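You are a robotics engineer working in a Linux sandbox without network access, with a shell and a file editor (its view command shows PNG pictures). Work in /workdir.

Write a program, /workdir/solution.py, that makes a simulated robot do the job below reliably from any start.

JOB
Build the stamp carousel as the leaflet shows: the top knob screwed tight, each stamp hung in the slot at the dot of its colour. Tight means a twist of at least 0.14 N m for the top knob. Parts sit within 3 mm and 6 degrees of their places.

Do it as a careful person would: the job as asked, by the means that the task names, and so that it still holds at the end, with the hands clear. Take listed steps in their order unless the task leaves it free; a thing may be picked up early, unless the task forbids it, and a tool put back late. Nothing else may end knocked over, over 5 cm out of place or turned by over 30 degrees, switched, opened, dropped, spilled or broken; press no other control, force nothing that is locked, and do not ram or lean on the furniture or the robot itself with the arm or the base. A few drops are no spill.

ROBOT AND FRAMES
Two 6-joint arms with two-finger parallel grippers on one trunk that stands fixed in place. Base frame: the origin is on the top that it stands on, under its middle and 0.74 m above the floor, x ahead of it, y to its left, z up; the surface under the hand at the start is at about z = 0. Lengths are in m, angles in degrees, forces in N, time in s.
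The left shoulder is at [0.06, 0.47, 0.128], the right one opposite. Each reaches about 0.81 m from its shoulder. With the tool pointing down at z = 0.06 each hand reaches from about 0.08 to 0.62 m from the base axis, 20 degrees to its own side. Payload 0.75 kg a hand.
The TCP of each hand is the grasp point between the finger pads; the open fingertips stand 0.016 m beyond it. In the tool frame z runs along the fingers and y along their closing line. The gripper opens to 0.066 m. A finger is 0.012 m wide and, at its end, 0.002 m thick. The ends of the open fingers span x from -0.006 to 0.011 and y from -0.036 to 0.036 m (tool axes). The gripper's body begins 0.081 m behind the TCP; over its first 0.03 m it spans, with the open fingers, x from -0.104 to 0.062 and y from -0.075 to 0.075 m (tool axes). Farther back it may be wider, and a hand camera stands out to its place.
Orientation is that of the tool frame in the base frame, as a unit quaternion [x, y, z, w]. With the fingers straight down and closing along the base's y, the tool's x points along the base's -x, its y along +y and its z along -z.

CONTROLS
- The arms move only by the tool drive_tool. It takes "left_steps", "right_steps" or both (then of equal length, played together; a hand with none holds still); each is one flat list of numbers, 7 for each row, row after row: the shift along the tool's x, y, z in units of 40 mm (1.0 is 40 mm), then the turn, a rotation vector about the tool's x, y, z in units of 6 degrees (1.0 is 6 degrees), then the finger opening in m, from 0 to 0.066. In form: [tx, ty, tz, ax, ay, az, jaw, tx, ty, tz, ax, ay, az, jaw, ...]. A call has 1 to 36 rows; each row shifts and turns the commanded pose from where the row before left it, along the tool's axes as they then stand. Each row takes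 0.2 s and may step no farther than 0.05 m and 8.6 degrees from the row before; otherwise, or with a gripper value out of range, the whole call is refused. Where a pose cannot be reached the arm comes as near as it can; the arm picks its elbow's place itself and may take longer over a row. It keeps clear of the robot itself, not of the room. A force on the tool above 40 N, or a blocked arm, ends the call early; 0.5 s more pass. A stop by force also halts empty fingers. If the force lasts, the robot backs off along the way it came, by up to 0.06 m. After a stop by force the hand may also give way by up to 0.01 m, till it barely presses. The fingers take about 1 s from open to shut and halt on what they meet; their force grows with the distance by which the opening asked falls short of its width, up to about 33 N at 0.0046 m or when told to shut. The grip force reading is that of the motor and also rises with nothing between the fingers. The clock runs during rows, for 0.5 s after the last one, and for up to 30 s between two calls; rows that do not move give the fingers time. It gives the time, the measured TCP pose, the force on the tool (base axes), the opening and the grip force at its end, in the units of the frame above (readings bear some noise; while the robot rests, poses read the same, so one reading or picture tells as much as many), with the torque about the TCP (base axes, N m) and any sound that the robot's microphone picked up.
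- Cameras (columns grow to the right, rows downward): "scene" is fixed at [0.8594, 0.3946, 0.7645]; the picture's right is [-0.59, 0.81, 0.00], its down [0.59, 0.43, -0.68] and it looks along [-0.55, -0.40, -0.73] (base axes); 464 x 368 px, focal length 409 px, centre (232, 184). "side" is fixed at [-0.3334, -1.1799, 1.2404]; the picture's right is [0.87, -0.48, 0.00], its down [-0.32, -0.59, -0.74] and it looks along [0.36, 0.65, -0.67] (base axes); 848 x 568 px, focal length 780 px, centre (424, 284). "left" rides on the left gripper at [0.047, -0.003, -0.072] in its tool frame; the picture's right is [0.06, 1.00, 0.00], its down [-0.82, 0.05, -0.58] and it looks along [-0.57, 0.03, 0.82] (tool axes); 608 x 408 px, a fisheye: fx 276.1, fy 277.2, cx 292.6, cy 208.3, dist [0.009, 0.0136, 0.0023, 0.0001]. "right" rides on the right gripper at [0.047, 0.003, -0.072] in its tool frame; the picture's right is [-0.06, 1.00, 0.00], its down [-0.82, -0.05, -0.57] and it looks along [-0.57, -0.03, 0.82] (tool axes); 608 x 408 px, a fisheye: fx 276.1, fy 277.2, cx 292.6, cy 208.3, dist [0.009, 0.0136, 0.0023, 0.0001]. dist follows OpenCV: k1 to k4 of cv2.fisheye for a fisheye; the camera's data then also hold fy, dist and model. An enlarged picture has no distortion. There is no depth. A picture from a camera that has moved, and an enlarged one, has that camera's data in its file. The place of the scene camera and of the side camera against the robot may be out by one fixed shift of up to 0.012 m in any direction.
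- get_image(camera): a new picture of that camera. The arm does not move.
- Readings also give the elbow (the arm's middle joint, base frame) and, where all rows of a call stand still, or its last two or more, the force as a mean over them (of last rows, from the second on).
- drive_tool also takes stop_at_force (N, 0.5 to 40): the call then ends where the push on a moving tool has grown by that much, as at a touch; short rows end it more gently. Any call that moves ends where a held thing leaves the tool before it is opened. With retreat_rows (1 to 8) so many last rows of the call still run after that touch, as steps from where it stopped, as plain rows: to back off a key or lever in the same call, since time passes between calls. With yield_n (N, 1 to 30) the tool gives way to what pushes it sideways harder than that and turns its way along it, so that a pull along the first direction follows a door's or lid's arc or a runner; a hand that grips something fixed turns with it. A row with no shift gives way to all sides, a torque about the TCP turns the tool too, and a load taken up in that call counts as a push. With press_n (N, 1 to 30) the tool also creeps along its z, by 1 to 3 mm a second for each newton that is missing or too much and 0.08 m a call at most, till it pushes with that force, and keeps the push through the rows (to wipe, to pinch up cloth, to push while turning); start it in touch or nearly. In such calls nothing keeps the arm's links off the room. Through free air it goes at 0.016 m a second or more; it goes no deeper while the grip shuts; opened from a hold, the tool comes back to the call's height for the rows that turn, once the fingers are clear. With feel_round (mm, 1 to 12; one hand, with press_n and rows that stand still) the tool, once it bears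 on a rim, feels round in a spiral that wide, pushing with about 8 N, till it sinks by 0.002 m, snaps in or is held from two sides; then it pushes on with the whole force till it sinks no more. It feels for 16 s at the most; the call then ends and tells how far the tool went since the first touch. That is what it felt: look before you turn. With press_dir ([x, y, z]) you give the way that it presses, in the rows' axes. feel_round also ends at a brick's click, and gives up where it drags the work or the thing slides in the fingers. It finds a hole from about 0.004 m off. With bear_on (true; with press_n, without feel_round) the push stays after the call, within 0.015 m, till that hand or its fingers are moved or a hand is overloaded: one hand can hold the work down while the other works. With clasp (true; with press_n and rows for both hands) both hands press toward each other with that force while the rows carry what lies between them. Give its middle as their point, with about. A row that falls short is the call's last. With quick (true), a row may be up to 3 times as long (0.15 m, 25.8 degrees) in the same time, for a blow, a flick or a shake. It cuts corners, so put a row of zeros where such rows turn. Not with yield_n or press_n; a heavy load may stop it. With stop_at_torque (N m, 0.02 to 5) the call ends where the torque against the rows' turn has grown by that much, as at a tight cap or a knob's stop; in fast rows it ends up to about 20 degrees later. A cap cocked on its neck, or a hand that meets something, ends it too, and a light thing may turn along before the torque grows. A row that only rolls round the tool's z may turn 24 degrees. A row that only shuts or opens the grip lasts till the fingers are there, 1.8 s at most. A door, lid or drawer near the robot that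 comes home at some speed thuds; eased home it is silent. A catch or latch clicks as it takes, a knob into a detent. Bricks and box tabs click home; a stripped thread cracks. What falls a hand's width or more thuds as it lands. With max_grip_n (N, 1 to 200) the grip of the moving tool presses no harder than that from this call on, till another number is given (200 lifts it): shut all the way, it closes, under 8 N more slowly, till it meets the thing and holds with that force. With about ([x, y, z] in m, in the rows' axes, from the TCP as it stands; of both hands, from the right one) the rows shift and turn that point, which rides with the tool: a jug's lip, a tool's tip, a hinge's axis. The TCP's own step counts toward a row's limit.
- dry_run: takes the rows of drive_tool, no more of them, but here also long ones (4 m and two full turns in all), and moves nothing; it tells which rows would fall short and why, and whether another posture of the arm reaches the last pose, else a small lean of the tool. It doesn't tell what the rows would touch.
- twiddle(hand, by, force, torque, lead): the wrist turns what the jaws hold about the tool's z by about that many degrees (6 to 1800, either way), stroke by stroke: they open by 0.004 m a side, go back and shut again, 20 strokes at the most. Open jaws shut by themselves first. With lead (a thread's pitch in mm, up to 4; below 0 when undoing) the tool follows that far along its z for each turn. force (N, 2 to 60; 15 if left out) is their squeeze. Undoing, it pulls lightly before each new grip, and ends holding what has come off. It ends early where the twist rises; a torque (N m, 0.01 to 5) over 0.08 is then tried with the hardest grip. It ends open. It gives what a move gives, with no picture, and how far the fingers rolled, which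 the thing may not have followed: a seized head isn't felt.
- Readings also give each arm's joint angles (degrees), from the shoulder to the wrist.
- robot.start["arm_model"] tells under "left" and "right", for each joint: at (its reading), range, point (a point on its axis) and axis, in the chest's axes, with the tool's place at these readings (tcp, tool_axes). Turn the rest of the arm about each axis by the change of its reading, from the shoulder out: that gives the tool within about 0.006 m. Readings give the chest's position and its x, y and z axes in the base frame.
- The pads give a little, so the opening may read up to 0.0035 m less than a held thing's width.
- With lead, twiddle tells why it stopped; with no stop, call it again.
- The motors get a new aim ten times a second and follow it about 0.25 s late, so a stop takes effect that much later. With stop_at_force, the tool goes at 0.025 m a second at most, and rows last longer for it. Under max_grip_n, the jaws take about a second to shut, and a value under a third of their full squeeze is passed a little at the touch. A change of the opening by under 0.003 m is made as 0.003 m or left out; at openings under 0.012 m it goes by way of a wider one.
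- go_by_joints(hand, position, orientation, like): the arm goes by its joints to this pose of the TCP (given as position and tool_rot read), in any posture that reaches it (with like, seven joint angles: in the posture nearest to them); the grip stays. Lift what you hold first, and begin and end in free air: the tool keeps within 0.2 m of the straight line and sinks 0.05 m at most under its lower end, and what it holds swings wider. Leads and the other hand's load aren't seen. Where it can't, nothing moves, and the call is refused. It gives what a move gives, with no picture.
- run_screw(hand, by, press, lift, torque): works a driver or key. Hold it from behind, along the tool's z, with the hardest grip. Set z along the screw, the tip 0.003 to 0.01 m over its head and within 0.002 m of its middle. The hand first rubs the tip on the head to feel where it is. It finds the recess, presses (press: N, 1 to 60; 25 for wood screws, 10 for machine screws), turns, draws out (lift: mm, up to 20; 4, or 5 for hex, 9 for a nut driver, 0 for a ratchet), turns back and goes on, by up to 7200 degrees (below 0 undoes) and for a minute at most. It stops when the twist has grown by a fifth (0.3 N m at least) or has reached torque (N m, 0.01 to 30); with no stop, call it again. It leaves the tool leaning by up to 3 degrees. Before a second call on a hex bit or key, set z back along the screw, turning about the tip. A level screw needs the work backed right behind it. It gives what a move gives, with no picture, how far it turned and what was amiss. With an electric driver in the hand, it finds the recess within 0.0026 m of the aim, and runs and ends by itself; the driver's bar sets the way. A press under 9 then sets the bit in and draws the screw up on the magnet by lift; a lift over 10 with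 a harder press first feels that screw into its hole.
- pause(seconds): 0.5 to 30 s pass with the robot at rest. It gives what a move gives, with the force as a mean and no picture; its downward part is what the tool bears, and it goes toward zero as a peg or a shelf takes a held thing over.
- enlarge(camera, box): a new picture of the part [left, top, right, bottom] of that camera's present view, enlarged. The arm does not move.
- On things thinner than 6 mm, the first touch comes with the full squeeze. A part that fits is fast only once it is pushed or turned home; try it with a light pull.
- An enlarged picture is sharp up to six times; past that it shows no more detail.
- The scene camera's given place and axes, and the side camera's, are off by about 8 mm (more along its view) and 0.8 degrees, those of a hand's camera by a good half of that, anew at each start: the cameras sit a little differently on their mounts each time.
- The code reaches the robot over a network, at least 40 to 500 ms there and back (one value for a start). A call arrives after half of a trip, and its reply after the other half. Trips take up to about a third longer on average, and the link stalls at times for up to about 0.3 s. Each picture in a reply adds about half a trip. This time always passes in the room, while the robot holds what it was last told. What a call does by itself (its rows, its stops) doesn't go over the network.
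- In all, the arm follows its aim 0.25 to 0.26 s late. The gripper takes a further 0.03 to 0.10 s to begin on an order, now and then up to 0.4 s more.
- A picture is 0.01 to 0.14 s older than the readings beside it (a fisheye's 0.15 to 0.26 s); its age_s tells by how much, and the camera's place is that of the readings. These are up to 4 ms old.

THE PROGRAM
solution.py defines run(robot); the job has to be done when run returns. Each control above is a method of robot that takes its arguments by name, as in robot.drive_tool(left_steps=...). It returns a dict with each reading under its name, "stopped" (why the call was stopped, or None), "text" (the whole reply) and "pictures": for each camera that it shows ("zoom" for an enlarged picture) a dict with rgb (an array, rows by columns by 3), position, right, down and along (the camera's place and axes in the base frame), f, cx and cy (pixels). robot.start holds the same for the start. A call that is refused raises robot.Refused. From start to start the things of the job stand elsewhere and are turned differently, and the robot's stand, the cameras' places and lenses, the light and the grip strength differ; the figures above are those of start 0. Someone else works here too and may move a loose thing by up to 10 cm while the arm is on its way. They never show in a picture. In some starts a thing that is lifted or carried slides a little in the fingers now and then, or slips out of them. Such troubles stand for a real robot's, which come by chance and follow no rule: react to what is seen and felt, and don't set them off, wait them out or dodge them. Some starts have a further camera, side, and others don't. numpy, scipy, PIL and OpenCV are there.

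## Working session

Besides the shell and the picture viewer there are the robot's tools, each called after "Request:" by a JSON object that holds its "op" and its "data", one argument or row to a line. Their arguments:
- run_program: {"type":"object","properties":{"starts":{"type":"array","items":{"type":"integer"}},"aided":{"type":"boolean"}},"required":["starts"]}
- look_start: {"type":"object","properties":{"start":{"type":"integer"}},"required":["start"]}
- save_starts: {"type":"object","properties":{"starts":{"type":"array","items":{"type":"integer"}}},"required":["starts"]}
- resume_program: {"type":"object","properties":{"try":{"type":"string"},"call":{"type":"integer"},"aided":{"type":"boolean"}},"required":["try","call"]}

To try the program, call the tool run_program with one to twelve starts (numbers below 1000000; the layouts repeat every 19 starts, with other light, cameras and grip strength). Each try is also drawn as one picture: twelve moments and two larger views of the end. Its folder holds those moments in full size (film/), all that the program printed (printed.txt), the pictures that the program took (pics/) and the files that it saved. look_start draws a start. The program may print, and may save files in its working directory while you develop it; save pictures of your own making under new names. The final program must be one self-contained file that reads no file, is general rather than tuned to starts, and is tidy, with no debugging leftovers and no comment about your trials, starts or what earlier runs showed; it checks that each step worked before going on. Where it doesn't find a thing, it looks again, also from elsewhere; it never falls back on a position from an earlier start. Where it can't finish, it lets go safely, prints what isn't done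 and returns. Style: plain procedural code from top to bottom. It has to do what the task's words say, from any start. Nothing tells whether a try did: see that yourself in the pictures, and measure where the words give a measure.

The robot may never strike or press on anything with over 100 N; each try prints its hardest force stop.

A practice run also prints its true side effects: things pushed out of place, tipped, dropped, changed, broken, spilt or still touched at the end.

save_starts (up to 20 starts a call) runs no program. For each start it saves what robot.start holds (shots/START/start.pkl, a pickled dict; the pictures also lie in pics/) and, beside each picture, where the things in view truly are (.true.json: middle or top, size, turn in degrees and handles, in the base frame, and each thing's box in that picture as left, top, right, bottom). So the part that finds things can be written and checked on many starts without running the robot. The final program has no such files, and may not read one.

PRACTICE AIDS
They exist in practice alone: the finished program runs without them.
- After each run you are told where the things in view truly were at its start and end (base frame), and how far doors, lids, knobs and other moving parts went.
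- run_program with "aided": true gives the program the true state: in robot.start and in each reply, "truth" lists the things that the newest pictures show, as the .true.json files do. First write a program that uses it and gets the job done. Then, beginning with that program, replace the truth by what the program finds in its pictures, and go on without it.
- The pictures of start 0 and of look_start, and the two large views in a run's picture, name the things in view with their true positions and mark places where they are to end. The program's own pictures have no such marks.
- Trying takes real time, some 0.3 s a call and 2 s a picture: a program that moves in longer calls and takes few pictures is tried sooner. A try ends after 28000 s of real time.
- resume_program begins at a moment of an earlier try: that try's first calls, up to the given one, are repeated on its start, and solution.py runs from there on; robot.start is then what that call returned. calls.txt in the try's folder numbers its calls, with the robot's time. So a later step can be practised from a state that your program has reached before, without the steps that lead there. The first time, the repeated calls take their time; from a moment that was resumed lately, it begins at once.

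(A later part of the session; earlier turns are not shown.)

```bash
cd /workdir && cat src/i_carousel.py src/j_plan.py src/k_handle.py
```

```text
# ---------------------------------------------------------------- the carousel

SEATS = {'column': 0.02, 'bearing': 0.08, 'plate': 0.09, 'collar': 0.114, 'dish': 0.134, 'knob': 0.155}
HANG_RADIUS, HEAD_UNDERSIDE = 0.0618, 0.044
FITTED = []  # The parts that are on the carousel.
SLOTS = {}  # For each stamp, the number of its slot, counted from the plate's x.


def slot_place(plate, heading):
    """The pose of a stamp that hangs at this angle from the plate's x."""
    return plate @ turn(EZ * heading) @ pose((HANG_RADIUS, 0, PLATE_THICKNESS - HEAD_UNDERSIDE))


def place_of(name):
    if name in STAMPS:
        return slot_place(WORLD['plate'], SLOTS[name] * 45 * DEG)
    place = pose((*WORLD['foot'][:2, 3], SEATS[name]))
    return place @ pose(rotation=WORLD[name][:3, :3]) if name == 'plate' and name in FITTED else place


def move_carousel(point):
    """Notes that the rod stands at this point, with everything that is on it."""
    WORLD['foot'] = pose((*point[:2], 0))
    for name in FITTED:
        WORLD[name] = place_of(name)


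def dot_misses(plate, views):
    """For each stamp and slot, how far the dot's colour is from the stamp's; zero where no view shows the dot."""
    misses = np.zeros((len(STAMPS), 8))
    for slot, dot in enumerate(dot_middles()):
        shown = []
        for view in views:
            pixels = project(view, apply(plate, ring(3.5 * MM, 0, 10)[0] + dot))
            shown += list(tints(view, pixels)[sample(view['clear'], pixels) > 0.9])
        if len(shown) > 5:
            misses[:, slot] = [np.log(1 + paint_miss(name, np.median(shown, axis=0))) for name in STAMPS]
    return misses


def read_dots(views):
    """Notes which slot is whose. Until all its dots have been seen, the plate counts as not found."""
    misses = dot_misses(WORLD['plate'], best_views(views, 'plate', WORLD['plate']))
    if misses.any(0).all():
        SLOTS.update(zip(STAMPS, linear_sum_assignment(misses)[1]))
    else:
        del WORLD['plate']


def fit_plate(guess, views):
    """The pose of the plate on the rod, however far it has turned."""
    fits = [fit('plate', guess @ turn(EZ * angle * DEG), views, (8, 8, 2), (1.5, 1.5, 10), (8, 5, 3, 2, 1.2, 0.7))
            for angle in (0, -15, 15)]
    plate = max(fits, key=lambda frame: evidence('plate', frame, views))
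    misses = dot_misses(plate, views)
    turned = np.argmin([sum(misses[k, (SLOTS[name] + step) % 8] for k, name in enumerate(STAMPS)) for step in range(8)])
    return plate @ turn(EZ * turned * 45 * DEG)


def base_part():
    """The part by which the carousel is best seen from above."""
    return 'plate' if 'plate' in FITTED else 'foot'


def locate_carousel(guess, views):
    """Fits the carousel near the guess and notes where it is. Returns its base part's pose, or None."""
    name = base_part()
    hiding = FITTED[3:] if name == 'plate' else FITTED
    if np.linalg.norm(guess[:3, 3] - WORLD[name][:3, 3]) > 0.01:
        hiding = []
    views = [without(view, hiding + [arm['load'] for arm in ARMS.values() if arm['load']]) for view in views]
    frame = fit_plate(guess, views) if name == 'plate' else fit(name, guess, views, (10, 10, 1.5), 0.5, (8, 5, 3, 2, 1.2, 0.7))
    supports, shares = np.transpose([edge_support(view, name, frame) for view in views])
    if supports @ shares < 0.45 * max(shares.sum(), 0.1):
        return None
    WORLD[name] = frame
    move_carousel(frame[:3, 3])
    return frame


def check_carousel(robot, hand):
    frame = locate_carousel(WORLD[base_part()], [look(robot, hand)])
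    if frame is None:
        raise Trouble('the carousel is not where it was')
    return frame


def seen_on_carousel(name, views):
    """The part's pose if the views show it on the rod or in its slot, else None."""
    place = place_of(name)
    if name in STAMPS:
        shape, guesses = 'head', [place @ pose(EX * out * MM) for out in (0, 5, 10, 15)]
    else:
        shape, guesses = name, [pose(EZ * rise) @ place for rise in np.arange(0, ROD_TIP - place[2, 3], 0.005)]
    if name == 'plate':
        guesses = [guess @ turn(EZ * angle * DEG) for guess in guesses[::2] for angle in range(0, 45, 9)]
    fits = [fit(shape, guess, views, (1, 1, 4) if shape == name else (4, 4, 0.7), 1.5, (3, 2, 1.2, 0.7)) for guess in guesses]
    frame = max(fits, key=lambda frame: quality(name, frame, views, shape))
    if quality(name, frame, views, shape) < 0.3:
        return None
    return fit_plate(frame, views) if name == 'plate' else frame


def is_on_carousel(name):
    return name in WORLD and middle(name, WORLD[name])[2] > 0.048 and \
        np.linalg.norm((WORLD[name] - WORLD['foot'])[:2, 3]) < (0.085 if name in STAMPS else 0.006)


def note_part(name, views):
    """Notes where on the carousel the views show the part, and counts it as fitted if that is its place."""
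    frame = seen_on_carousel(name, views)
    if frame is None:
        if is_on_carousel(name):
            del WORLD[name]
        return
    WORLD[name] = frame
    height = EZ * HEAD_UNDERSIDE * (name in STAMPS)
    miss = apply(frame, height) - apply(place_of(name), height)
    if np.linalg.norm(miss[:2]) < 2.4 * MM and abs(miss[2]) < 2.5 * MM and name != 'knob':
        WORLD[name] = level(frame, frame[2, 3])
        FITTED.append(name)
        move_carousel(WORLD['foot'][:3, 3])


# ---------------------------------------------------------------- choosing grips

# Where the pads take each thing: height on its axis, radius there, and how far the fingertips reach past (mm).
# A stamp is taken by its head, or by its neck where it lies in a tight corner.
GRIPS = {part: np.array(grip) * MM for part, grip in {
    'foot': (150, 4, 8), 'column': (56, 11, 7), 'bearing': (6, 16, 5), 'plate': (17.5, 13, 7), 'collar': (12, 10, 7),
    'dish': (10, 27, 7), 'knob': (11, 15, 7), 'stamp': (56, 12, 6), 'neck': (29, 4.5, 4.5)}.items()}
SLIGHT_LEANS = np.array([0, -15, 15, -28, 28, -42, 42]) * DEG
STEEP_LEANS = np.array([-55, 55, -70, 70, -90, 90, -107, 107, -125, 125, -138, 138]) * DEG
EITHER_WAY_UP = ('column', 'bearing', 'collar')
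STAND_OFF, LIFT, SLOT_RUN, SLOT_RISE = 0.06, EZ * 0.025, 0.042, 0.008


def hold(part, lean):
    """The thing's pose in the tool's frame when the fingers come at it leaning by this much from its axis."""
    height, _, depth = GRIPS[part]
    if part != 'neck':
        to_end = height if abs(lean) < 90 * DEG else SECTIONS[part][:, 1].max() - height
        depth = min(depth, (to_end - 0.8 * MM - 5 * MM * abs(np.sin(lean))) / max(abs(np.cos(lean)), 0.5))
    across = 0.0 if part == 'knob' and lean == 0 else 0.0038
    return pose((across, 0, 0.016 - depth)) @ turn(-EY * (np.pi + lean)) @ pose(-EZ * height)


def opening_for(part):
    return min(OPEN, 2 * GRIPS[part][1] + (0.012 if part == 'neck' else 0.016))


def flipped(name, frame):
    return frame @ pose(EZ * SECTIONS[name][:, 1].max()) @ turn(EX * np.pi)


def best_pose(hand, name, part, frame, held, shifts=(LIFT,), penalty=lambda tool: 0):
    """The cost and the pose of the tool that holds the thing at the frame most easily, in any spin about its axis.

    The tool must also be able to back off, and to take the thing along each of the shifts. A grip that has been
    taken already may do with less room than one that is being planned."""
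    spheres, names = hand_spheres(opening_for(part)), [other for other in WORLD if other != name]
    if ARMS[hand]['load'] == name:
        spheres[:, 3] -= 1.8 * MM
    options = []
    for spin in np.arange(0, 360, 10) * DEG + np.arctan2(frame[2, 1], frame[2, 0]):
        tool = frame @ turn(EZ * spin) @ inverse(held)
        if abs(tool[2, 1]) < 0.52 and tool[2, 2] < -0.3 and joints_for(hand, tool) is not None:
            stops = [tool @ pose(-EZ * STAND_OFF * f) for f in (0, 0.3, 1)] + [pose(shift) @ tool for shift in shifts]
            qs = [joints_for(hand, stop) for stop in stops]
            if all(q is not None for q in qs):
                options.append((max(strain(q) for q in qs) + 6 * tool[2, 1] ** 2 + penalty(tool), tool, qs))
    best = np.inf, None
    for cost, tool, qs in sorted(options, key=lambda option: option[0]):
        if cost < best[0] and room(hand, qs[0], spheres, names) > 0.3 * MM:
            points = np.vstack([apply(true_tool(hand, q), spheres[:, :3]) for q in qs[:2]])
            gaps = np.minimum(distances(points, [other for other in names if other not in BOARDS]), robot_distances(points))
            gap = (gaps - np.tile(spheres[:, 3], 2)).min()
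            cost += max(0, 1 - gap / 0.012) ** 2
            if cost < best[0] and gap > 2 * MM and all(room(hand, q, spheres, names) > 1.5 * MM for q in qs[1:]):
                best = cost, tool
    return best


def room_outside_slot(hand, name, tool, held):
    """The room round the hand and its stamp once they are drawn out of the slot from this pose."""
    outward = unit((tool @ held - WORLD['foot'])[:3, 3] * [1, 1, 0])
    q = joints_for(hand, pose(outward * SLOT_RUN + EZ * SLOT_RISE) @ tool)
    spheres = np.vstack([hand_spheres(opening_for('stamp')), load_spheres(name, held)])
    return -1 if q is None else room(hand, q, spheres, [other for other in WORLD if other not in (name, 'foot', *FITTED)])


def hanging_pose(hand, name, place, held):
    """The cost and the pose of the tool that holds a stamp in a slot, with the camera on the outside."""
    tool = place @ turn(EZ * (1.5 * np.pi - np.arctan2(held[1, 1], held[1, 0]))) @ inverse(held)
    qs = [joints_for(hand, stop) for stop in (tool, tool @ pose(-EZ * STAND_OFF))]
    if any(q is None for q in qs) or room_outside_slot(hand, name, tool, held) < 0.008 \
            or room(hand, qs[0], hand_spheres(opening_for('stamp')), FITTED[:len(STACK)]) < 0:
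        return np.inf, None
    return max(map(strain, qs)), tool


def handy_place(hand, name):
    """The place on the plate's rim to which this hand would have a slot turned."""
    toward, held = shoulder(hand) - WORLD['foot'][:3, 3], hold('stamp', 0)
    places = [slot_place(pose(place_of('plate')[:3, 3]), np.arctan2(toward[1], toward[0]) - SIDE[hand] * aside * DEG)
              for aside in (10, 0, 20, -10, 35, -20, 50, -35, 70, -50, 90, 110)]
    tools = [hanging_pose(hand, name, place, held)[1] for place in places]
    rooms = [-1 if tool is None else min(room_outside_slot(hand, name, tool, held), 0.022) for tool in tools]
    return places[np.argmax(rooms)]


def threading_pose(hand, name, held):
    """The cost and the pose of the tool that holds a part in its place on the rod."""
    place = place_of(name)
    return best_pose(hand, name, name, place, held, [EZ * (ROD_TIP + 0.025 - place[2, 3])])


def ways_to_fit(name):
    """The cost and tool pose of each grip in which the part can be put in its place."""
    ways = {}
    for hand in SIDE:
        place = handy_place(hand, name) if name in STAMPS else None
        for lean in SLIGHT_LEANS[:1 if name == 'knob' else None]:
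            held = hold(kind(name), lean)
            ways[hand, kind(name), lean] = hanging_pose(hand, name, place, held) if name in STAMPS \
                else threading_pose(hand, name, held)
    return {grip: way for grip, way in ways.items() if way[1] is not None}


def free_spots(name):
    """A few roomy spots on the table or a board, well apart, where the thing can be put down."""
    radius = HULLS[kind(name)][:, 0].max()
    spots = np.array([(x, y, 0) for x in np.arange(0.14, 0.52, 0.015) for y in np.arange(-0.5, 0.51, 0.015)])
    names = [other for other in WORLD if other != name and other not in BOARDS]
    gaps = np.min([distances(spots + EZ * z, names) for z in (0.005, 0.05, 0.1)] + [robot_distances(spots) - 0.03], 0) - radius
    borders = np.array([off_board(spot) for spot in spots])
    reaches = np.hypot(spots[:, 0] - shoulder('left')[0], np.abs(spots[:, 1]) - shoulder('left')[1])
    merits = np.minimum(gaps, 0.08) + np.minimum(np.abs(borders), 0.05) - 0.3 * np.abs(reaches - 0.36)
    result = []
    for k in np.argsort(-merits):
        if gaps[k] > 0.03 and abs(borders[k]) > radius + 0.02 and all(np.linalg.norm(spots[k] - s) > 0.12 for s in result):
            result.append(spots[k] + EZ * BOARD_TOP * (borders[k] < 0))
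    return result[:10]


def lying_at(name, spot, heading):
    return resting(name, pose(spot) @ turn(EZ * heading) @ turn(EY * np.pi / 2)
                   @ pose(-EZ * SECTIONS[kind(name)][:, 1].max() / 2), spot[2])


def ways_to_hold(name, frame, shifts=(LIFT,)):
    """The cost and tool pose of each grip (hand, part, lean) that works on the thing at the frame."""
    hands = [hand for hand in SIDE if np.linalg.norm(frame[:3, 3] - shoulder(hand)) < 0.72]
    grips = [(hand, kind(name), lean) for hand in hands for lean in (*SLIGHT_LEANS, *STEEP_LEANS)]
    if name in STAMPS and abs(frame[2, 2]) < 0.5:
        grips += [(hand, 'neck', lean * DEG) for hand in hands for lean in (-90, 90, -107, 107)]
    ways = {grip: best_pose(grip[0], name, grip[1], frame, hold(*grip[1:]), shifts) for grip in grips}
    return {grip: way for grip, way in ways.items() if way[1] is not None}


def cheapest(first, second):
    """The cost and the grip of the easiest carry between two sets of ways."""
    return min(((first[grip][0] + second[grip][0] + 0.3 * np.sin(grip[2]) ** 2 + 0.5 * (grip[1] == 'neck'), grip)
                for grip in first if grip in second), default=(np.inf, None))


def next_carry(name):
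    """The next carry on the way to the part's place: its grip, the tool's pose for it, and the pose in which the
    part has to be put down for a new grip (None if this grip will do)."""
    onward = [(0.0, None, ways_to_fit(name))]
    if not onward[0][2]:
        raise Trouble('no hand reaches the place of the ' + name)
    starts = [WORLD[name]] + ([flipped(name, WORLD[name])] if name in EITHER_WAY_UP else [])
    starts = [(frame, ways_to_hold(name, frame)) for frame in starts]
    for stage in ('upright', 'lying', None):
        cost, frame, ways, grip, rest = min(
            ((further + carry[0], frame, ways, carry[1], rest) for frame, ways in starts
             for further, rest, there in onward for carry in [cheapest(ways, there)]), key=lambda option: option[0])
        if cost < (2.5 if stage == 'upright' else 3.5 if stage else np.inf):
            WORLD[name] = frame
            return grip, ways[grip][1], rest
        rests = []
        if stage == 'upright':
            spots = free_spots(name)
            rests = [pose(spot) for spot in spots]
        elif stage == 'lying' and name != 'plate':
            near = sorted(spots, key=lambda spot: np.linalg.norm(spot - WORLD[name][:3, 3]))[:4]
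            rests = [lying_at(name, spot, heading) for spot in near for heading in np.arange(8) * 45 * DEG]
        for rest in rests:
            ways = ways_to_hold(name, rest)
            onward.append((1.2 + min(further + cheapest(ways, there)[0] for further, _, there in onward), rest, ways))
    raise Trouble('there is no way to take the ' + name)


# ---------------------------------------------------------------- taking and setting down

def look_at(robot, hand, name, frame):
    if name in ('foot', 'plate'):
        return look(robot, hand)
    radius, height = SECTIONS[kind(name)].max(0)
    return look_closely(robot, hand, middle(name, frame), 1.15 * np.hypot(radius, height / 2) + 0.008)


def follow_thing(robot, hand, name, tool):
    """Looks at the thing again and returns the tool's pose, moved along with it."""
    before = WORLD[name]
    merit, frame = refine(name, before, [look_at(robot, hand, name, before)], 8)
    if merit < 0.35:
        del WORLD[name]
        raise Trouble('the %s is not where it was' % name)
    WORLD[name] = frame
    if np.linalg.norm(middle(name, frame) - middle(name, before)) > 0.01 or frame[:3, 2] @ before[:3, 2] < 0.96:
        raise Trouble('the %s lies otherwise than it seemed' % name)
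    centre = pose(middle(name, before))
    return pose(middle(name, frame)) @ turn(np.cross(before[:3, 2], frame[:3, 2])) @ inverse(centre) @ tool


def still_held(hand):
    arm = ARMS[hand]
    return abs(arm['width'] + 2 * MM - 2 * GRIPS[arm['part']][1]) < 4 * MM


def slips(hand):
    """Poses in the tool's frame to which the load may have slid or turned between the pads."""
    arm = ARMS[hand]
    pads = pose(apply(arm['held'], EZ * GRIPS[arm['part']][0]))
    spins = (0, -8, 8, -16, 16, 23) if arm['load'] == 'plate' else (0,)
    tips = (0,) if arm['load'] == 'plate' else (0, -9, 9, -20, 20)
    return [pose(shift) @ pads @ turn(EY * tip * DEG) @ inverse(pads) @ arm['held'] @ turn(EZ * spin * DEG)
            for shift in np.array([(0, 0, 0), (0, 0, 5), (5, 0, 0), (-5, 0, 0)]) * MM for tip in tips for spin in spins]


def measure_load(robot, hand):
    """Measures how the thing sits in the fingers, and tells whether it could be made out."""
    arm = ARMS[hand]
    name = arm['load']
    if not still_held(hand):
        raise Trouble('the %s is not in the fingers' % name)
    view = dict(look_at(robot, hand, name, frame_of(name)), camera=arm['mount'])

    def fitted(start):
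        frame = fit(name, start, [view], (2, 0.7, 2), (2, 4, 4), (3, 2, 1.2, 0.7, 0.5))
        return edge_support(view, name, frame)[0], frame

    support, held = fitted(arm['held'])
    if support < 0.75:
        slipped = max(map(fitted, slips(hand)), key=lambda pair: pair[0])
        support, held = slipped if slipped[0] > support + 0.1 else (support, held)
    if support > 0.35:
        arm['held'] = held
    return support > 0.35


def check_load(robot, hand):
    if not measure_load(robot, hand):
        raise Trouble('the %s sits badly in the fingers' % ARMS[hand]['load'])


def grasp(robot, name, grip, tool):
    hand, part, _ = grip
    arm = ARMS[hand]
    park(robot, other_hand(hand))
    arm.update(part=part, jaw=opening_for(part), busy=True)
    ARMS[other_hand(hand)]['busy'] = False
    travel(robot, hand, tool @ pose(-EZ * STAND_OFF))
    tool = follow_thing(robot, hand, name, tool)
    slide(robot, hand, tool @ pose(-EZ * 0.024))
    tool = follow_thing(robot, hand, name, tool)
    slide(robot, hand, tool @ pose(-EZ * 0.008))
    settle(robot, hand, tool, 1.5 * MM)
    set_jaw(robot, hand, 0.0)
    arm.update(load=name, source=WORLD[name], held=inverse(tool_now(hand)) @ WORLD.pop(name))
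    if not still_held(hand):
        let_go(robot, hand)
        raise Trouble('the fingers missed the ' + name)


def grasp_from_above(robot, name, most_lean):
    """Takes a part that is on the carousel, and returns the hand."""
    ways = ways_to_hold(name, WORLD[name], [EZ * 0.008])
    grip = cheapest(ways, {grip: way for grip, way in ways.items() if abs(grip[2]) <= most_lean})[1]
    if grip is None:
        raise Trouble('there is no way to take the ' + name)
    grasp(robot, name, grip, ways[grip][1])
    return grip[0]


def back_off(robot, hand):
    set_jaw(robot, hand, opening_for(ARMS[hand]['part']))
    slide(robot, hand, tool_now(hand) @ pose(-EZ * STAND_OFF), 0.025)


def let_go(robot, hand):
    arm = ARMS[hand]
    WORLD[arm['load']] = frame_of(arm['load'])
    arm.update(load=None, way_out=[])
    back_off(robot, hand)


def aligned(hand, tool, frame):
    """The pose nearest to this one in which the tool holds its load along the frame's axis, at its origin."""
    load = tool @ ARMS[hand]['held']
    return pose(frame[:3, 3]) @ turn(np.cross(load[:3, 2], frame[:3, 2])) @ pose(-load[:3, 3]) @ tool


def put_down(robot, hand, rest):
    arm = ARMS[hand]
    tool = best_pose(hand, arm['load'], arm['part'], rest, arm['held'])[1]
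    if tool is None:
        raise Trouble('the %s cannot be put down in this grip' % arm['load'])
    travel(robot, hand, pose(LIFT) @ tool)
    measure_load(robot, hand)
    tool = aligned(hand, tool, rest)
    slide(robot, hand, pose(EZ * 0.005) @ tool)
    slide(robot, hand, pose(-EZ * 0.7 * MM) @ tool, learn=False)
    let_go(robot, hand)


def bring(robot, name):
    """Takes the part, by as many new grips as it needs, and returns the hand that holds it ready."""
    for _ in range(5):
        grip, tool, rest = next_carry(name)
        hand = grip[0]
        grasp(robot, name, grip, tool)
        slide(robot, hand, pose(LIFT) @ tool_now(hand))
        check_load(robot, hand)
        if rest is None:
            return hand
        put_down(robot, hand, rest)
    raise Trouble('the %s does not come into a good grip' % name)
```

```bash
cd /workdir && cat src/l_steps.py src/m_run.py; cat mk.py; ls; ls dev
```

```text
# ---------------------------------------------------------------- the steps of the leaflet

STROKE = 280 * DEG
TIGHT, WRIST_FRICTION = 0.14, 0.07  # N m


def spot_cost(spot):
    """How ill a spot suits the carousel: both hands should reach it, with room all round for hanging stamps."""
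    names = [name for name in WORLD if name != 'foot' and name not in FITTED and name not in BOARDS]
    way = np.linspace(WORLD['foot'][:3, 3], spot, 12)
    gaps = np.minimum(distances(way + EZ * 0.01, names) - 0.01, [off_board(point) for point in way])
    around = min(distances(spot + np.outer([0.02, 0.06, 0.1], EZ), names))
    right, left = (np.linalg.norm((spot - shoulder(hand))[:2]) for hand in ('right', 'left'))
    shortfalls = np.array([0.12 - around, 0.228 - np.linalg.norm(spot), right - 0.465, 0.7 * (left - 0.545)])
    return np.inf if gaps.min() < min(gaps[0], 0.07) else np.linalg.norm(np.maximum(shortfalls, 0))


def set_foot(robot):
    """Slides the foot, with most of its weight taken, to where both hands can work on it."""
    spots = [np.array([x, y, 0]) for x in np.arange(0.18, 0.36, 0.005) for y in np.arange(-0.12, 0.08, 0.005)]
    spot = min(spots, key=lambda spot: spot_cost(spot) + 0.01 * np.linalg.norm(spot - WORLD['foot'][:3, 3]))
    if spot_cost(WORLD['foot'][:3, 3]) <= spot_cost(spot) + 0.012:
        return
    ways = ways_to_hold('foot', WORLD['foot'])
    grip = cheapest(ways, ways_to_hold('foot', pose(spot)))[1]
    if grip is None:
        raise Trouble('there is no way to take the foot')
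    hand = grip[0]
    grasp(robot, 'foot', grip, ways[grip][1])
    start = tool_now(hand)
    end = pose(spot - frame_of('foot')[:3, 3]) @ start
    for tool in (pose(EZ * 0.016) @ start, pose(EZ * 0.016) @ end, end):
        slide(robot, hand, tool, 0.008, learn=False)
    let_go(robot, hand)
    move_carousel(WORLD['foot'][:3, 3])
    check_carousel(robot, hand)


def find_rod(robot, hand, over):
    """Looks at the rod's tip from both sides of the load and returns where it is."""
    name = ARMS[hand]['load']
    away, lower = HULLS[name][:, 0].max() + 0.018, EZ * (0.045 if name == 'plate' else 0)
    sideways = unit(over[:3, 1] * [1, 1, 0])
    toward_camera, views = np.cross(EZ, sideways), []
    for side in sorted((sideways, -sideways), key=lambda side: side @ (over - tool_now(hand))[:3, 3]):
        for angle in np.array([0, -25, 25, -50, 50] if name == 'plate' else [-25, 0, -50, 25]) * DEG:
            path = route(hand, pose(away * (np.cos(angle) * side + np.sin(angle) * toward_camera) - lower) @ over)
            if path:
                run_path(robot, hand, path, True)
                view = without(look_closely(robot, hand, apply(WORLD['foot'], EZ * 0.16), 0.018), [name])
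                if edge_support(view, 'tip', WORLD['foot'])[1] > 0.7:
                    views.append(view)
                    break
    frame = fit('tip', WORLD['foot'], views, (3, 3, 1 if len(views) > 1 else 0.1), 0.01, (3, 2, 1.2, 0.7, 0.4, 0.3))
    if quality('tip', frame, views) < 0.5:
        raise Trouble('the rod is not where it was')
    move_carousel(frame[:3, 3])
    return apply(frame, EZ * ROD_TIP)


def hover_over_rod(robot, hand):
    """Brings the load over the rod, and returns the tool's pose there and the rod's tip."""
    arm = ARMS[hand]
    tool = threading_pose(hand, arm['load'], arm['held'])[1]
    if tool is None:
        raise Trouble('the %s cannot be fitted in this grip' % arm['load'])
    tip = pose(find_rod(robot, hand, aligned(hand, tool, pose(apply(WORLD['foot'], EZ * (ROD_TIP + 0.02))))))
    travel(robot, hand, pose(EZ * 0.016) @ aligned(hand, tool, tip))
    check_load(robot, hand)
    slide(robot, hand, pose(EZ * 0.008) @ aligned(hand, tool, tip))
    arm['way_out'] = [pose(EZ * 0.02) @ aligned(hand, tool, tip)]
    return tool, tip


def load_height(hand):
    return frame_of(ARMS[hand]['load'])[2, 3]


def catch_rod(robot, hand, tool, tip):
    """Lowers the load until its bore takes the rod; where it sits on the tip, it is tried again a little aside."""
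    for aside in [np.zeros(3)] * 2 + list(ring(1.2 * MM, 0, 7)[0][[0, 3, 6, 2, 5, 1, 4]]):
        settle(robot, hand, pose(aside + EZ * 0.003) @ aligned(hand, tool, tip), 0.8 * MM)
        slide(robot, hand, pose(aside - EZ * 0.007) @ aligned(hand, tool, tip), 0.004, learn=False)
        check_load(robot, hand)
        if load_height(hand) < tip[2, 3] - 0.0032:
            return
        slide(robot, hand, pose(aside + EZ * 0.007) @ aligned(hand, tool, tip), learn=False)
    raise Trouble('the %s does not go over the rod' % ARMS[hand]['load'])


def lower_on_rod(robot, hand, tool, tip, height, enough):
    """Lowers the load along the rod toward a height, until it is low enough; where it catches, the hand feels round."""
    arm = ARMS[hand]
    for _ in range(5):
        if load_height(hand) < enough:
            return
        path = straight_path(hand, tool_now(hand), aligned(hand, tool, pose((*tip[:2, 3], height))), 0.006)
        if path is None:
            break
        if follow(robot, hand, path, False, stop_at_force=14)['stopped']:
            aim_is_lost(hand)
        check_load(robot, hand)
        if load_height(hand) >= enough:
            send(robot, hand, [arm['aim']] * 3, press_n=5, feel_round=2, press_dir=(-tool_now(hand)[2, :3]).tolist())
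            synchronise(robot, hand)
            check_load(robot, hand)
            if load_height(hand) < THREAD_END - 0.003:
                tip[:2, 3] = frame_of(arm['load'])[:2, 3]
    raise Trouble('the %s sticks on the rod' % arm['load'])


def inspect(robot, hand, name):
    """Looks at a part that has been let go on the carousel, and counts it as fitted if it is in its place."""
    if name != 'plate':
        check_carousel(robot, hand)
    note_part(name, [look_at(robot, hand, name, WORLD[name])])


def thread_on(robot, name):
    """Slips a part over the rod and lowers it onto the one below."""
    hand = bring(robot, name)
    tool, tip = hover_over_rod(robot, hand)
    catch_rod(robot, hand, tool, tip)
    lower_on_rod(robot, hand, tool, tip, THREAD_END - 0.008, THREAD_END - 0.0025)
    lower_on_rod(robot, hand, tool, tip, SEATS[name] - 0.002, SEATS[name] + 0.006)
    let_go(robot, hand)
    inspect(robot, hand, name)


def roll(robot, hand, angle, pace, **options):
    """Turns the tool about its own z, by about pace a row."""
    arm, count = ARMS[hand], int(abs(angle) / pace) + 1
    row = [0, 0, 0, 0, 0, angle / count / (6 * DEG), arm['jaw']]
    reply = robot.drive_tool(**{hand + '_steps': row * count}, **options)
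    take_readings(reply, hand)
    arm['order'] = arm['order'] - np.eye(6)[5] * SIDE[hand] * angle
    arm['aim'] = arm['aim'] @ turn(EZ * angle)
    if reply['stopped']:
        synchronise(robot, hand)
    return reply


def stroke_left(hand):
    """How far the wrist can still turn clockwise."""
    return STROKE / 2 + SIDE[hand] * ARMS[hand]['q'][5]


def find_knob(robot, hand):
    """Measures where the knob stands on the rod."""
    view = look_at(robot, hand, 'knob', WORLD['knob'])
    frame = fit('knob', level(WORLD['knob'], WORLD['knob'][2, 3]), [view], 3, 0.3, (5, 3, 2, 1.2, 0.7, 0.5))
    if quality('knob', frame, [view]) < 0.3:
        raise Trouble('the knob is not where it was')
    WORLD['knob'] = level(frame, frame[2, 3])
    move_carousel(frame[:3, 3])


def regrip_knob(robot, hand):
    """Winds the open fingers back and shuts them on the knob, with the wrist's axis right over the rod."""
    set_jaw(robot, hand, opening_for('knob'))
    roll(robot, hand, stroke_left(hand) - STROKE, 23 * DEG)
    find_knob(robot, hand)
    ARMS[hand]['held'] = hold('knob', 0)
    goal = aligned(hand, tool_now(hand), WORLD['knob'])
    for _ in range(8):
        if np.all(np.abs((inverse(goal) @ tool_now(hand))[:3, 3]) < np.array([0.6, 1.0, 2.0]) * MM):
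            break
        slide(robot, hand, goal)
    set_jaw(robot, hand, 0.0)
    if not still_held(hand):
        raise Trouble('the fingers missed the knob')


def tighten(robot, hand):
    """Runs the knob down stroke by stroke and then twists it tight."""
    for _ in range(16):
        resists = roll(robot, hand, stroke_left(hand), 8 * DEG, stop_at_torque=0.1)['stopped']
        regrip_knob(robot, hand)
        if resists and WORLD['knob'][2, 3] < SEATS['knob'] + 2 * MM:
            for _ in range(9):
                twist = roll(robot, hand, 5 * DEG, DEG)[hand + '_torque'][2]
                if twist > TIGHT + 2 * WRIST_FRICTION:
                    break
            if twist > TIGHT + WRIST_FRICTION:
                return
    raise Trouble('the knob does not come tight')


def screw_on(robot, name):
    """Sets the knob on the rod, unless it is there already, and screws it tight."""
    if is_on_carousel(name):
        hand = grasp_from_above(robot, name, 0)
    else:
        hand = bring(robot, name)
        catch_rod(robot, hand, *hover_over_rod(robot, hand))
    WORLD[name] = frame_of(name)
    ARMS[hand].update(load=None, way_out=[])
    tighten(robot, hand)
    FITTED.append(name)
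    back_off(robot, hand)
    check_carousel(robot, hand)


def along_slot(hand, tool, slot, out, rise):
    """The tool's pose that holds the stamp so far outside and above the place in a slot."""
    place = place_of(slot)
    return pose(place[:3, 0] * out + EZ * rise) @ aligned(hand, tool, place)


def slide_in_slot(robot, hand, slot, stops):
    """Looks at the stamp and the plate, and takes the stamp through stops of (distance from its place, rise)."""
    ARMS[hand]['way_out'] = [along_slot(hand, tool_now(hand), slot, SLOT_RUN, SLOT_RISE)]
    check_load(robot, hand)
    check_carousel(robot, hand)
    for out, rise in stops:
        slide(robot, hand, along_slot(hand, tool_now(hand), slot, out, rise), 0.007, learn=out > 0.02)


def enter_slot(robot, hand, slots):
    """Brings the held stamp's neck into the first of these slots that can be reached, and returns which."""
    arm = ARMS[hand]
    for slot in slots:
        tool = hanging_pose(hand, arm['load'], place_of(slot), arm['held'])[1]
        path = None if tool is None else route(hand, along_slot(hand, tool, slot, SLOT_RUN, SLOT_RISE))
        if path:
            run_path(robot, hand, path, True)
            slide_in_slot(robot, hand, slot, [(0.028, SLOT_RISE), (0.004, SLOT_RISE)])
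            return slot
    raise Trouble('the %s stamp cannot be hung in this grip' % arm['load'])


def angle_to(slot, place):
    """The turn of the plate that brings the slot to the place."""
    return difference(place_of(slot), place)[5]


def turn_plate(robot, hand, angle):
    """Turns the plate by the neck of the held stamp, by as much of the angle as leaves the hand a way out."""
    arm, start = ARMS[hand], tool_now(hand)
    for size in np.arange(min(abs(angle), 60 * DEG), 5 * DEG, -5 * DEG):
        spins = [WORLD['foot'] @ turn(EZ * np.sign(angle) * size * f) @ inverse(WORLD['foot'])
                 for f in eased(4 + int(size / (3 * DEG)))]
        path = [joints_for(hand, spin @ start) for spin in spins]
        if all(q is not None for q in path) and room_outside_slot(hand, arm['load'], spins[-1] @ start, arm['held']) > 0.008:
            WORLD['plate'] = spins[-1] @ WORLD['plate']
            move_carousel(WORLD['foot'][:3, 3])
            run_path(robot, hand, path, False)
            return


def leave(robot, hand):
    """Takes the load back out of the carousel."""
    while ARMS[hand]['way_out']:
        slide(robot, hand, ARMS[hand]['way_out'].pop(0), learn=False)


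def reach_slot(robot, hand, name):
    """Brings the held stamp's neck into its slot. A slot that is not handy is turned nearer by way of another."""
    handy = handy_place(hand, name)
    for _ in range(6):
        slot = enter_slot(robot, hand, sorted((slot for slot in STAMPS if not is_on_carousel(slot)),
                                              key=lambda slot: abs(angle_to(slot, handy)) - 30 * DEG * (slot == name)))
        if slot == name:
            return
        turn_plate(robot, hand, angle_to(name, handy))
        slide_in_slot(robot, hand, slot, [])
        leave(robot, hand)
    raise Trouble('the plate does not turn')


def hang(robot, name):
    """Hangs a stamp in the slot at its dot, turning the next slot to the hand. One that hangs badly is set right."""
    if is_on_carousel(name):
        hand = grasp_from_above(robot, name, 45 * DEG)
        slide(robot, hand, pose(EZ * 0.006) @ tool_now(hand), learn=False)
    else:
        hand = bring(robot, name)
        reach_slot(robot, hand, name)
        for following in [slot for slot in STAMPS[STAMPS.index(name) + 1:] if slot not in FITTED][:1]:
            turn_plate(robot, hand, angle_to(following, handy_place(hand, following)))
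    slide_in_slot(robot, hand, name, [(-0.5 * MM, 0.005)])
    slide_in_slot(robot, hand, name, [(-0.5 * MM, -0.5 * MM)])
    let_go(robot, hand)
    inspect(robot, hand, name)


# ---------------------------------------------------------------- the job

ATTEMPTS = 7


def set_aside(robot, hand):
    """Puts the load down on the nearest free spot that its grip allows, or where it came from."""
    arm = ARMS[hand]
    name = arm['load']
    if name == 'foot':
        slide(robot, hand, pose(-EZ * frame_of(name)[2, 3]) @ tool_now(hand), learn=False)
        let_go(robot, hand)
        return
    spots = sorted(free_spots(name), key=lambda spot: np.linalg.norm(spot - tool_now(hand)[:3, 3]))
    rests = [pose(spot) for spot in spots] + [arm['source']]
    rests += [lying_at(name, spot, heading) for spot in spots[:4] for heading in np.arange(8) * 45 * DEG if name != 'plate']
    for rest in rests:
        tool = best_pose(hand, name, arm['part'], rest, arm['held'])[1]
        if tool is not None and route(hand, pose(LIFT) @ tool):
            put_down(robot, hand, rest)
            return
    put_down(robot, hand, arm['source'])


def free_hands(robot):
    """Backs out of the work, puts down what is held and takes both hands out of the way."""
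    for hand, arm in ARMS.items():
        if arm['load'] and not still_held(hand):
            arm.update(load=None, way_out=[])
        if arm['jaw'] == 0 and not arm['load']:
            set_jaw(robot, hand, opening_for(arm['part']))
            slide(robot, hand, raised(hand, tool_now(hand), tool_now(hand)[2, 3] + 0.03))
        leave(robot, hand)
        if arm['load']:
            set_aside(robot, hand)
        arm['jaw'] = OPEN
        park(robot, hand)


def carry_out(robot, name):
    """Does the leaflet's step for one part. After a mishap it frees the hands, looks again and starts afresh."""
    step = hang if name in STAMPS else screw_on if name == 'knob' else thread_on
    for attempt in range(ATTEMPTS):
        try:
            if attempt or name not in WORLD or 'foot' not in WORLD or any(arm['jaw'] == 0 for arm in ARMS.values()):
                free_hands(robot)
                look_again(robot, name, attempt)
            if 'dish' not in FITTED and (attempt or not FITTED) and not is_on_carousel(name):
                set_foot(robot)
            if name not in FITTED:
                step(robot, name)
            if name in FITTED:
                return True
            print('The %s is not in its place yet.' % name)
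        except (Trouble, robot.Refused) as trouble:
            print('Trying again:', trouble)
    return False


def run(robot):
    try:
        raise_hands(robot)
        survey(robot)
        if all(carry_out(robot, name) for name in STACK):
            for name in STAMPS:
                carry_out(robot, name)
        free_hands(robot)
    except (Trouble, robot.Refused) as trouble:
        print('Stopped:', trouble)
    undone = [name for name in STACK + STAMPS if name not in FITTED]
    print('Not fitted: ' + ', '.join(undone) if undone else 'The carousel is built.')
"""mk.py probe [run_dir call]: builds solution.py from src + hooks + probe, with the saved state for a resume"""
import sys,glob,pickle,base64
s=''.join(open(f).read() for f in sorted(glob.glob('src/*.py')))+open('probe/hooks.py').read()
blob=None
if len(sys.argv)>2:
    st=pickle.load(open(f'runs/{sys.argv[2]}/states.pkl','rb')); n=int(sys.argv[3])
    if n in st: state=st[n]
    else:
        r=[v for v in (v for f in glob.glob(f'runs/{sys.argv[2]}/views*.pkl') for v in pickle.load(open(f,'rb'))) if v['call']==n][0]
        arms=dict(st[max(k for k in st if k<=n)][0]); arms.update(r.get('arms',{})); arms[r['hand']]=r['arm']; state=arms,r['world'],r['fitted'],r['slots']
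    blob=(base64.b64encode(pickle.dumps(state)).decode(),n)
s+=f'RESUME={blob!r}\n'+open(f'probe/{sys.argv[1]}.py').read()
open('solution.py','w').write(s); compile(s,'solution.py','exec')
dev
kin.py
mk.py
mont.py
pics
probe
runs
shots
solution.py
src
start0
t0.py
t0.txt
t1.py
t10.py
t11.py
t12.py
t2.py
t20.py
t21.py
t22.py
t23.py
t24.py
t25.py
t26.py
t27.py
t28.py
t3.py
t30.py
t31.py
t32.py
t33.py
t34.py
t35.py
t36.py
t37.py
t38.py
t4.py
t40.py
t41.py
t42.py
t43.py
t44.py
t45.py
t46.py
t5.py
t50.py
t51.py
t52.py
t6.py
t7.py
t8.py
t9.py
worlds.pkl
ed.py
kin.py
lib.py
mv.py
vis.py
```

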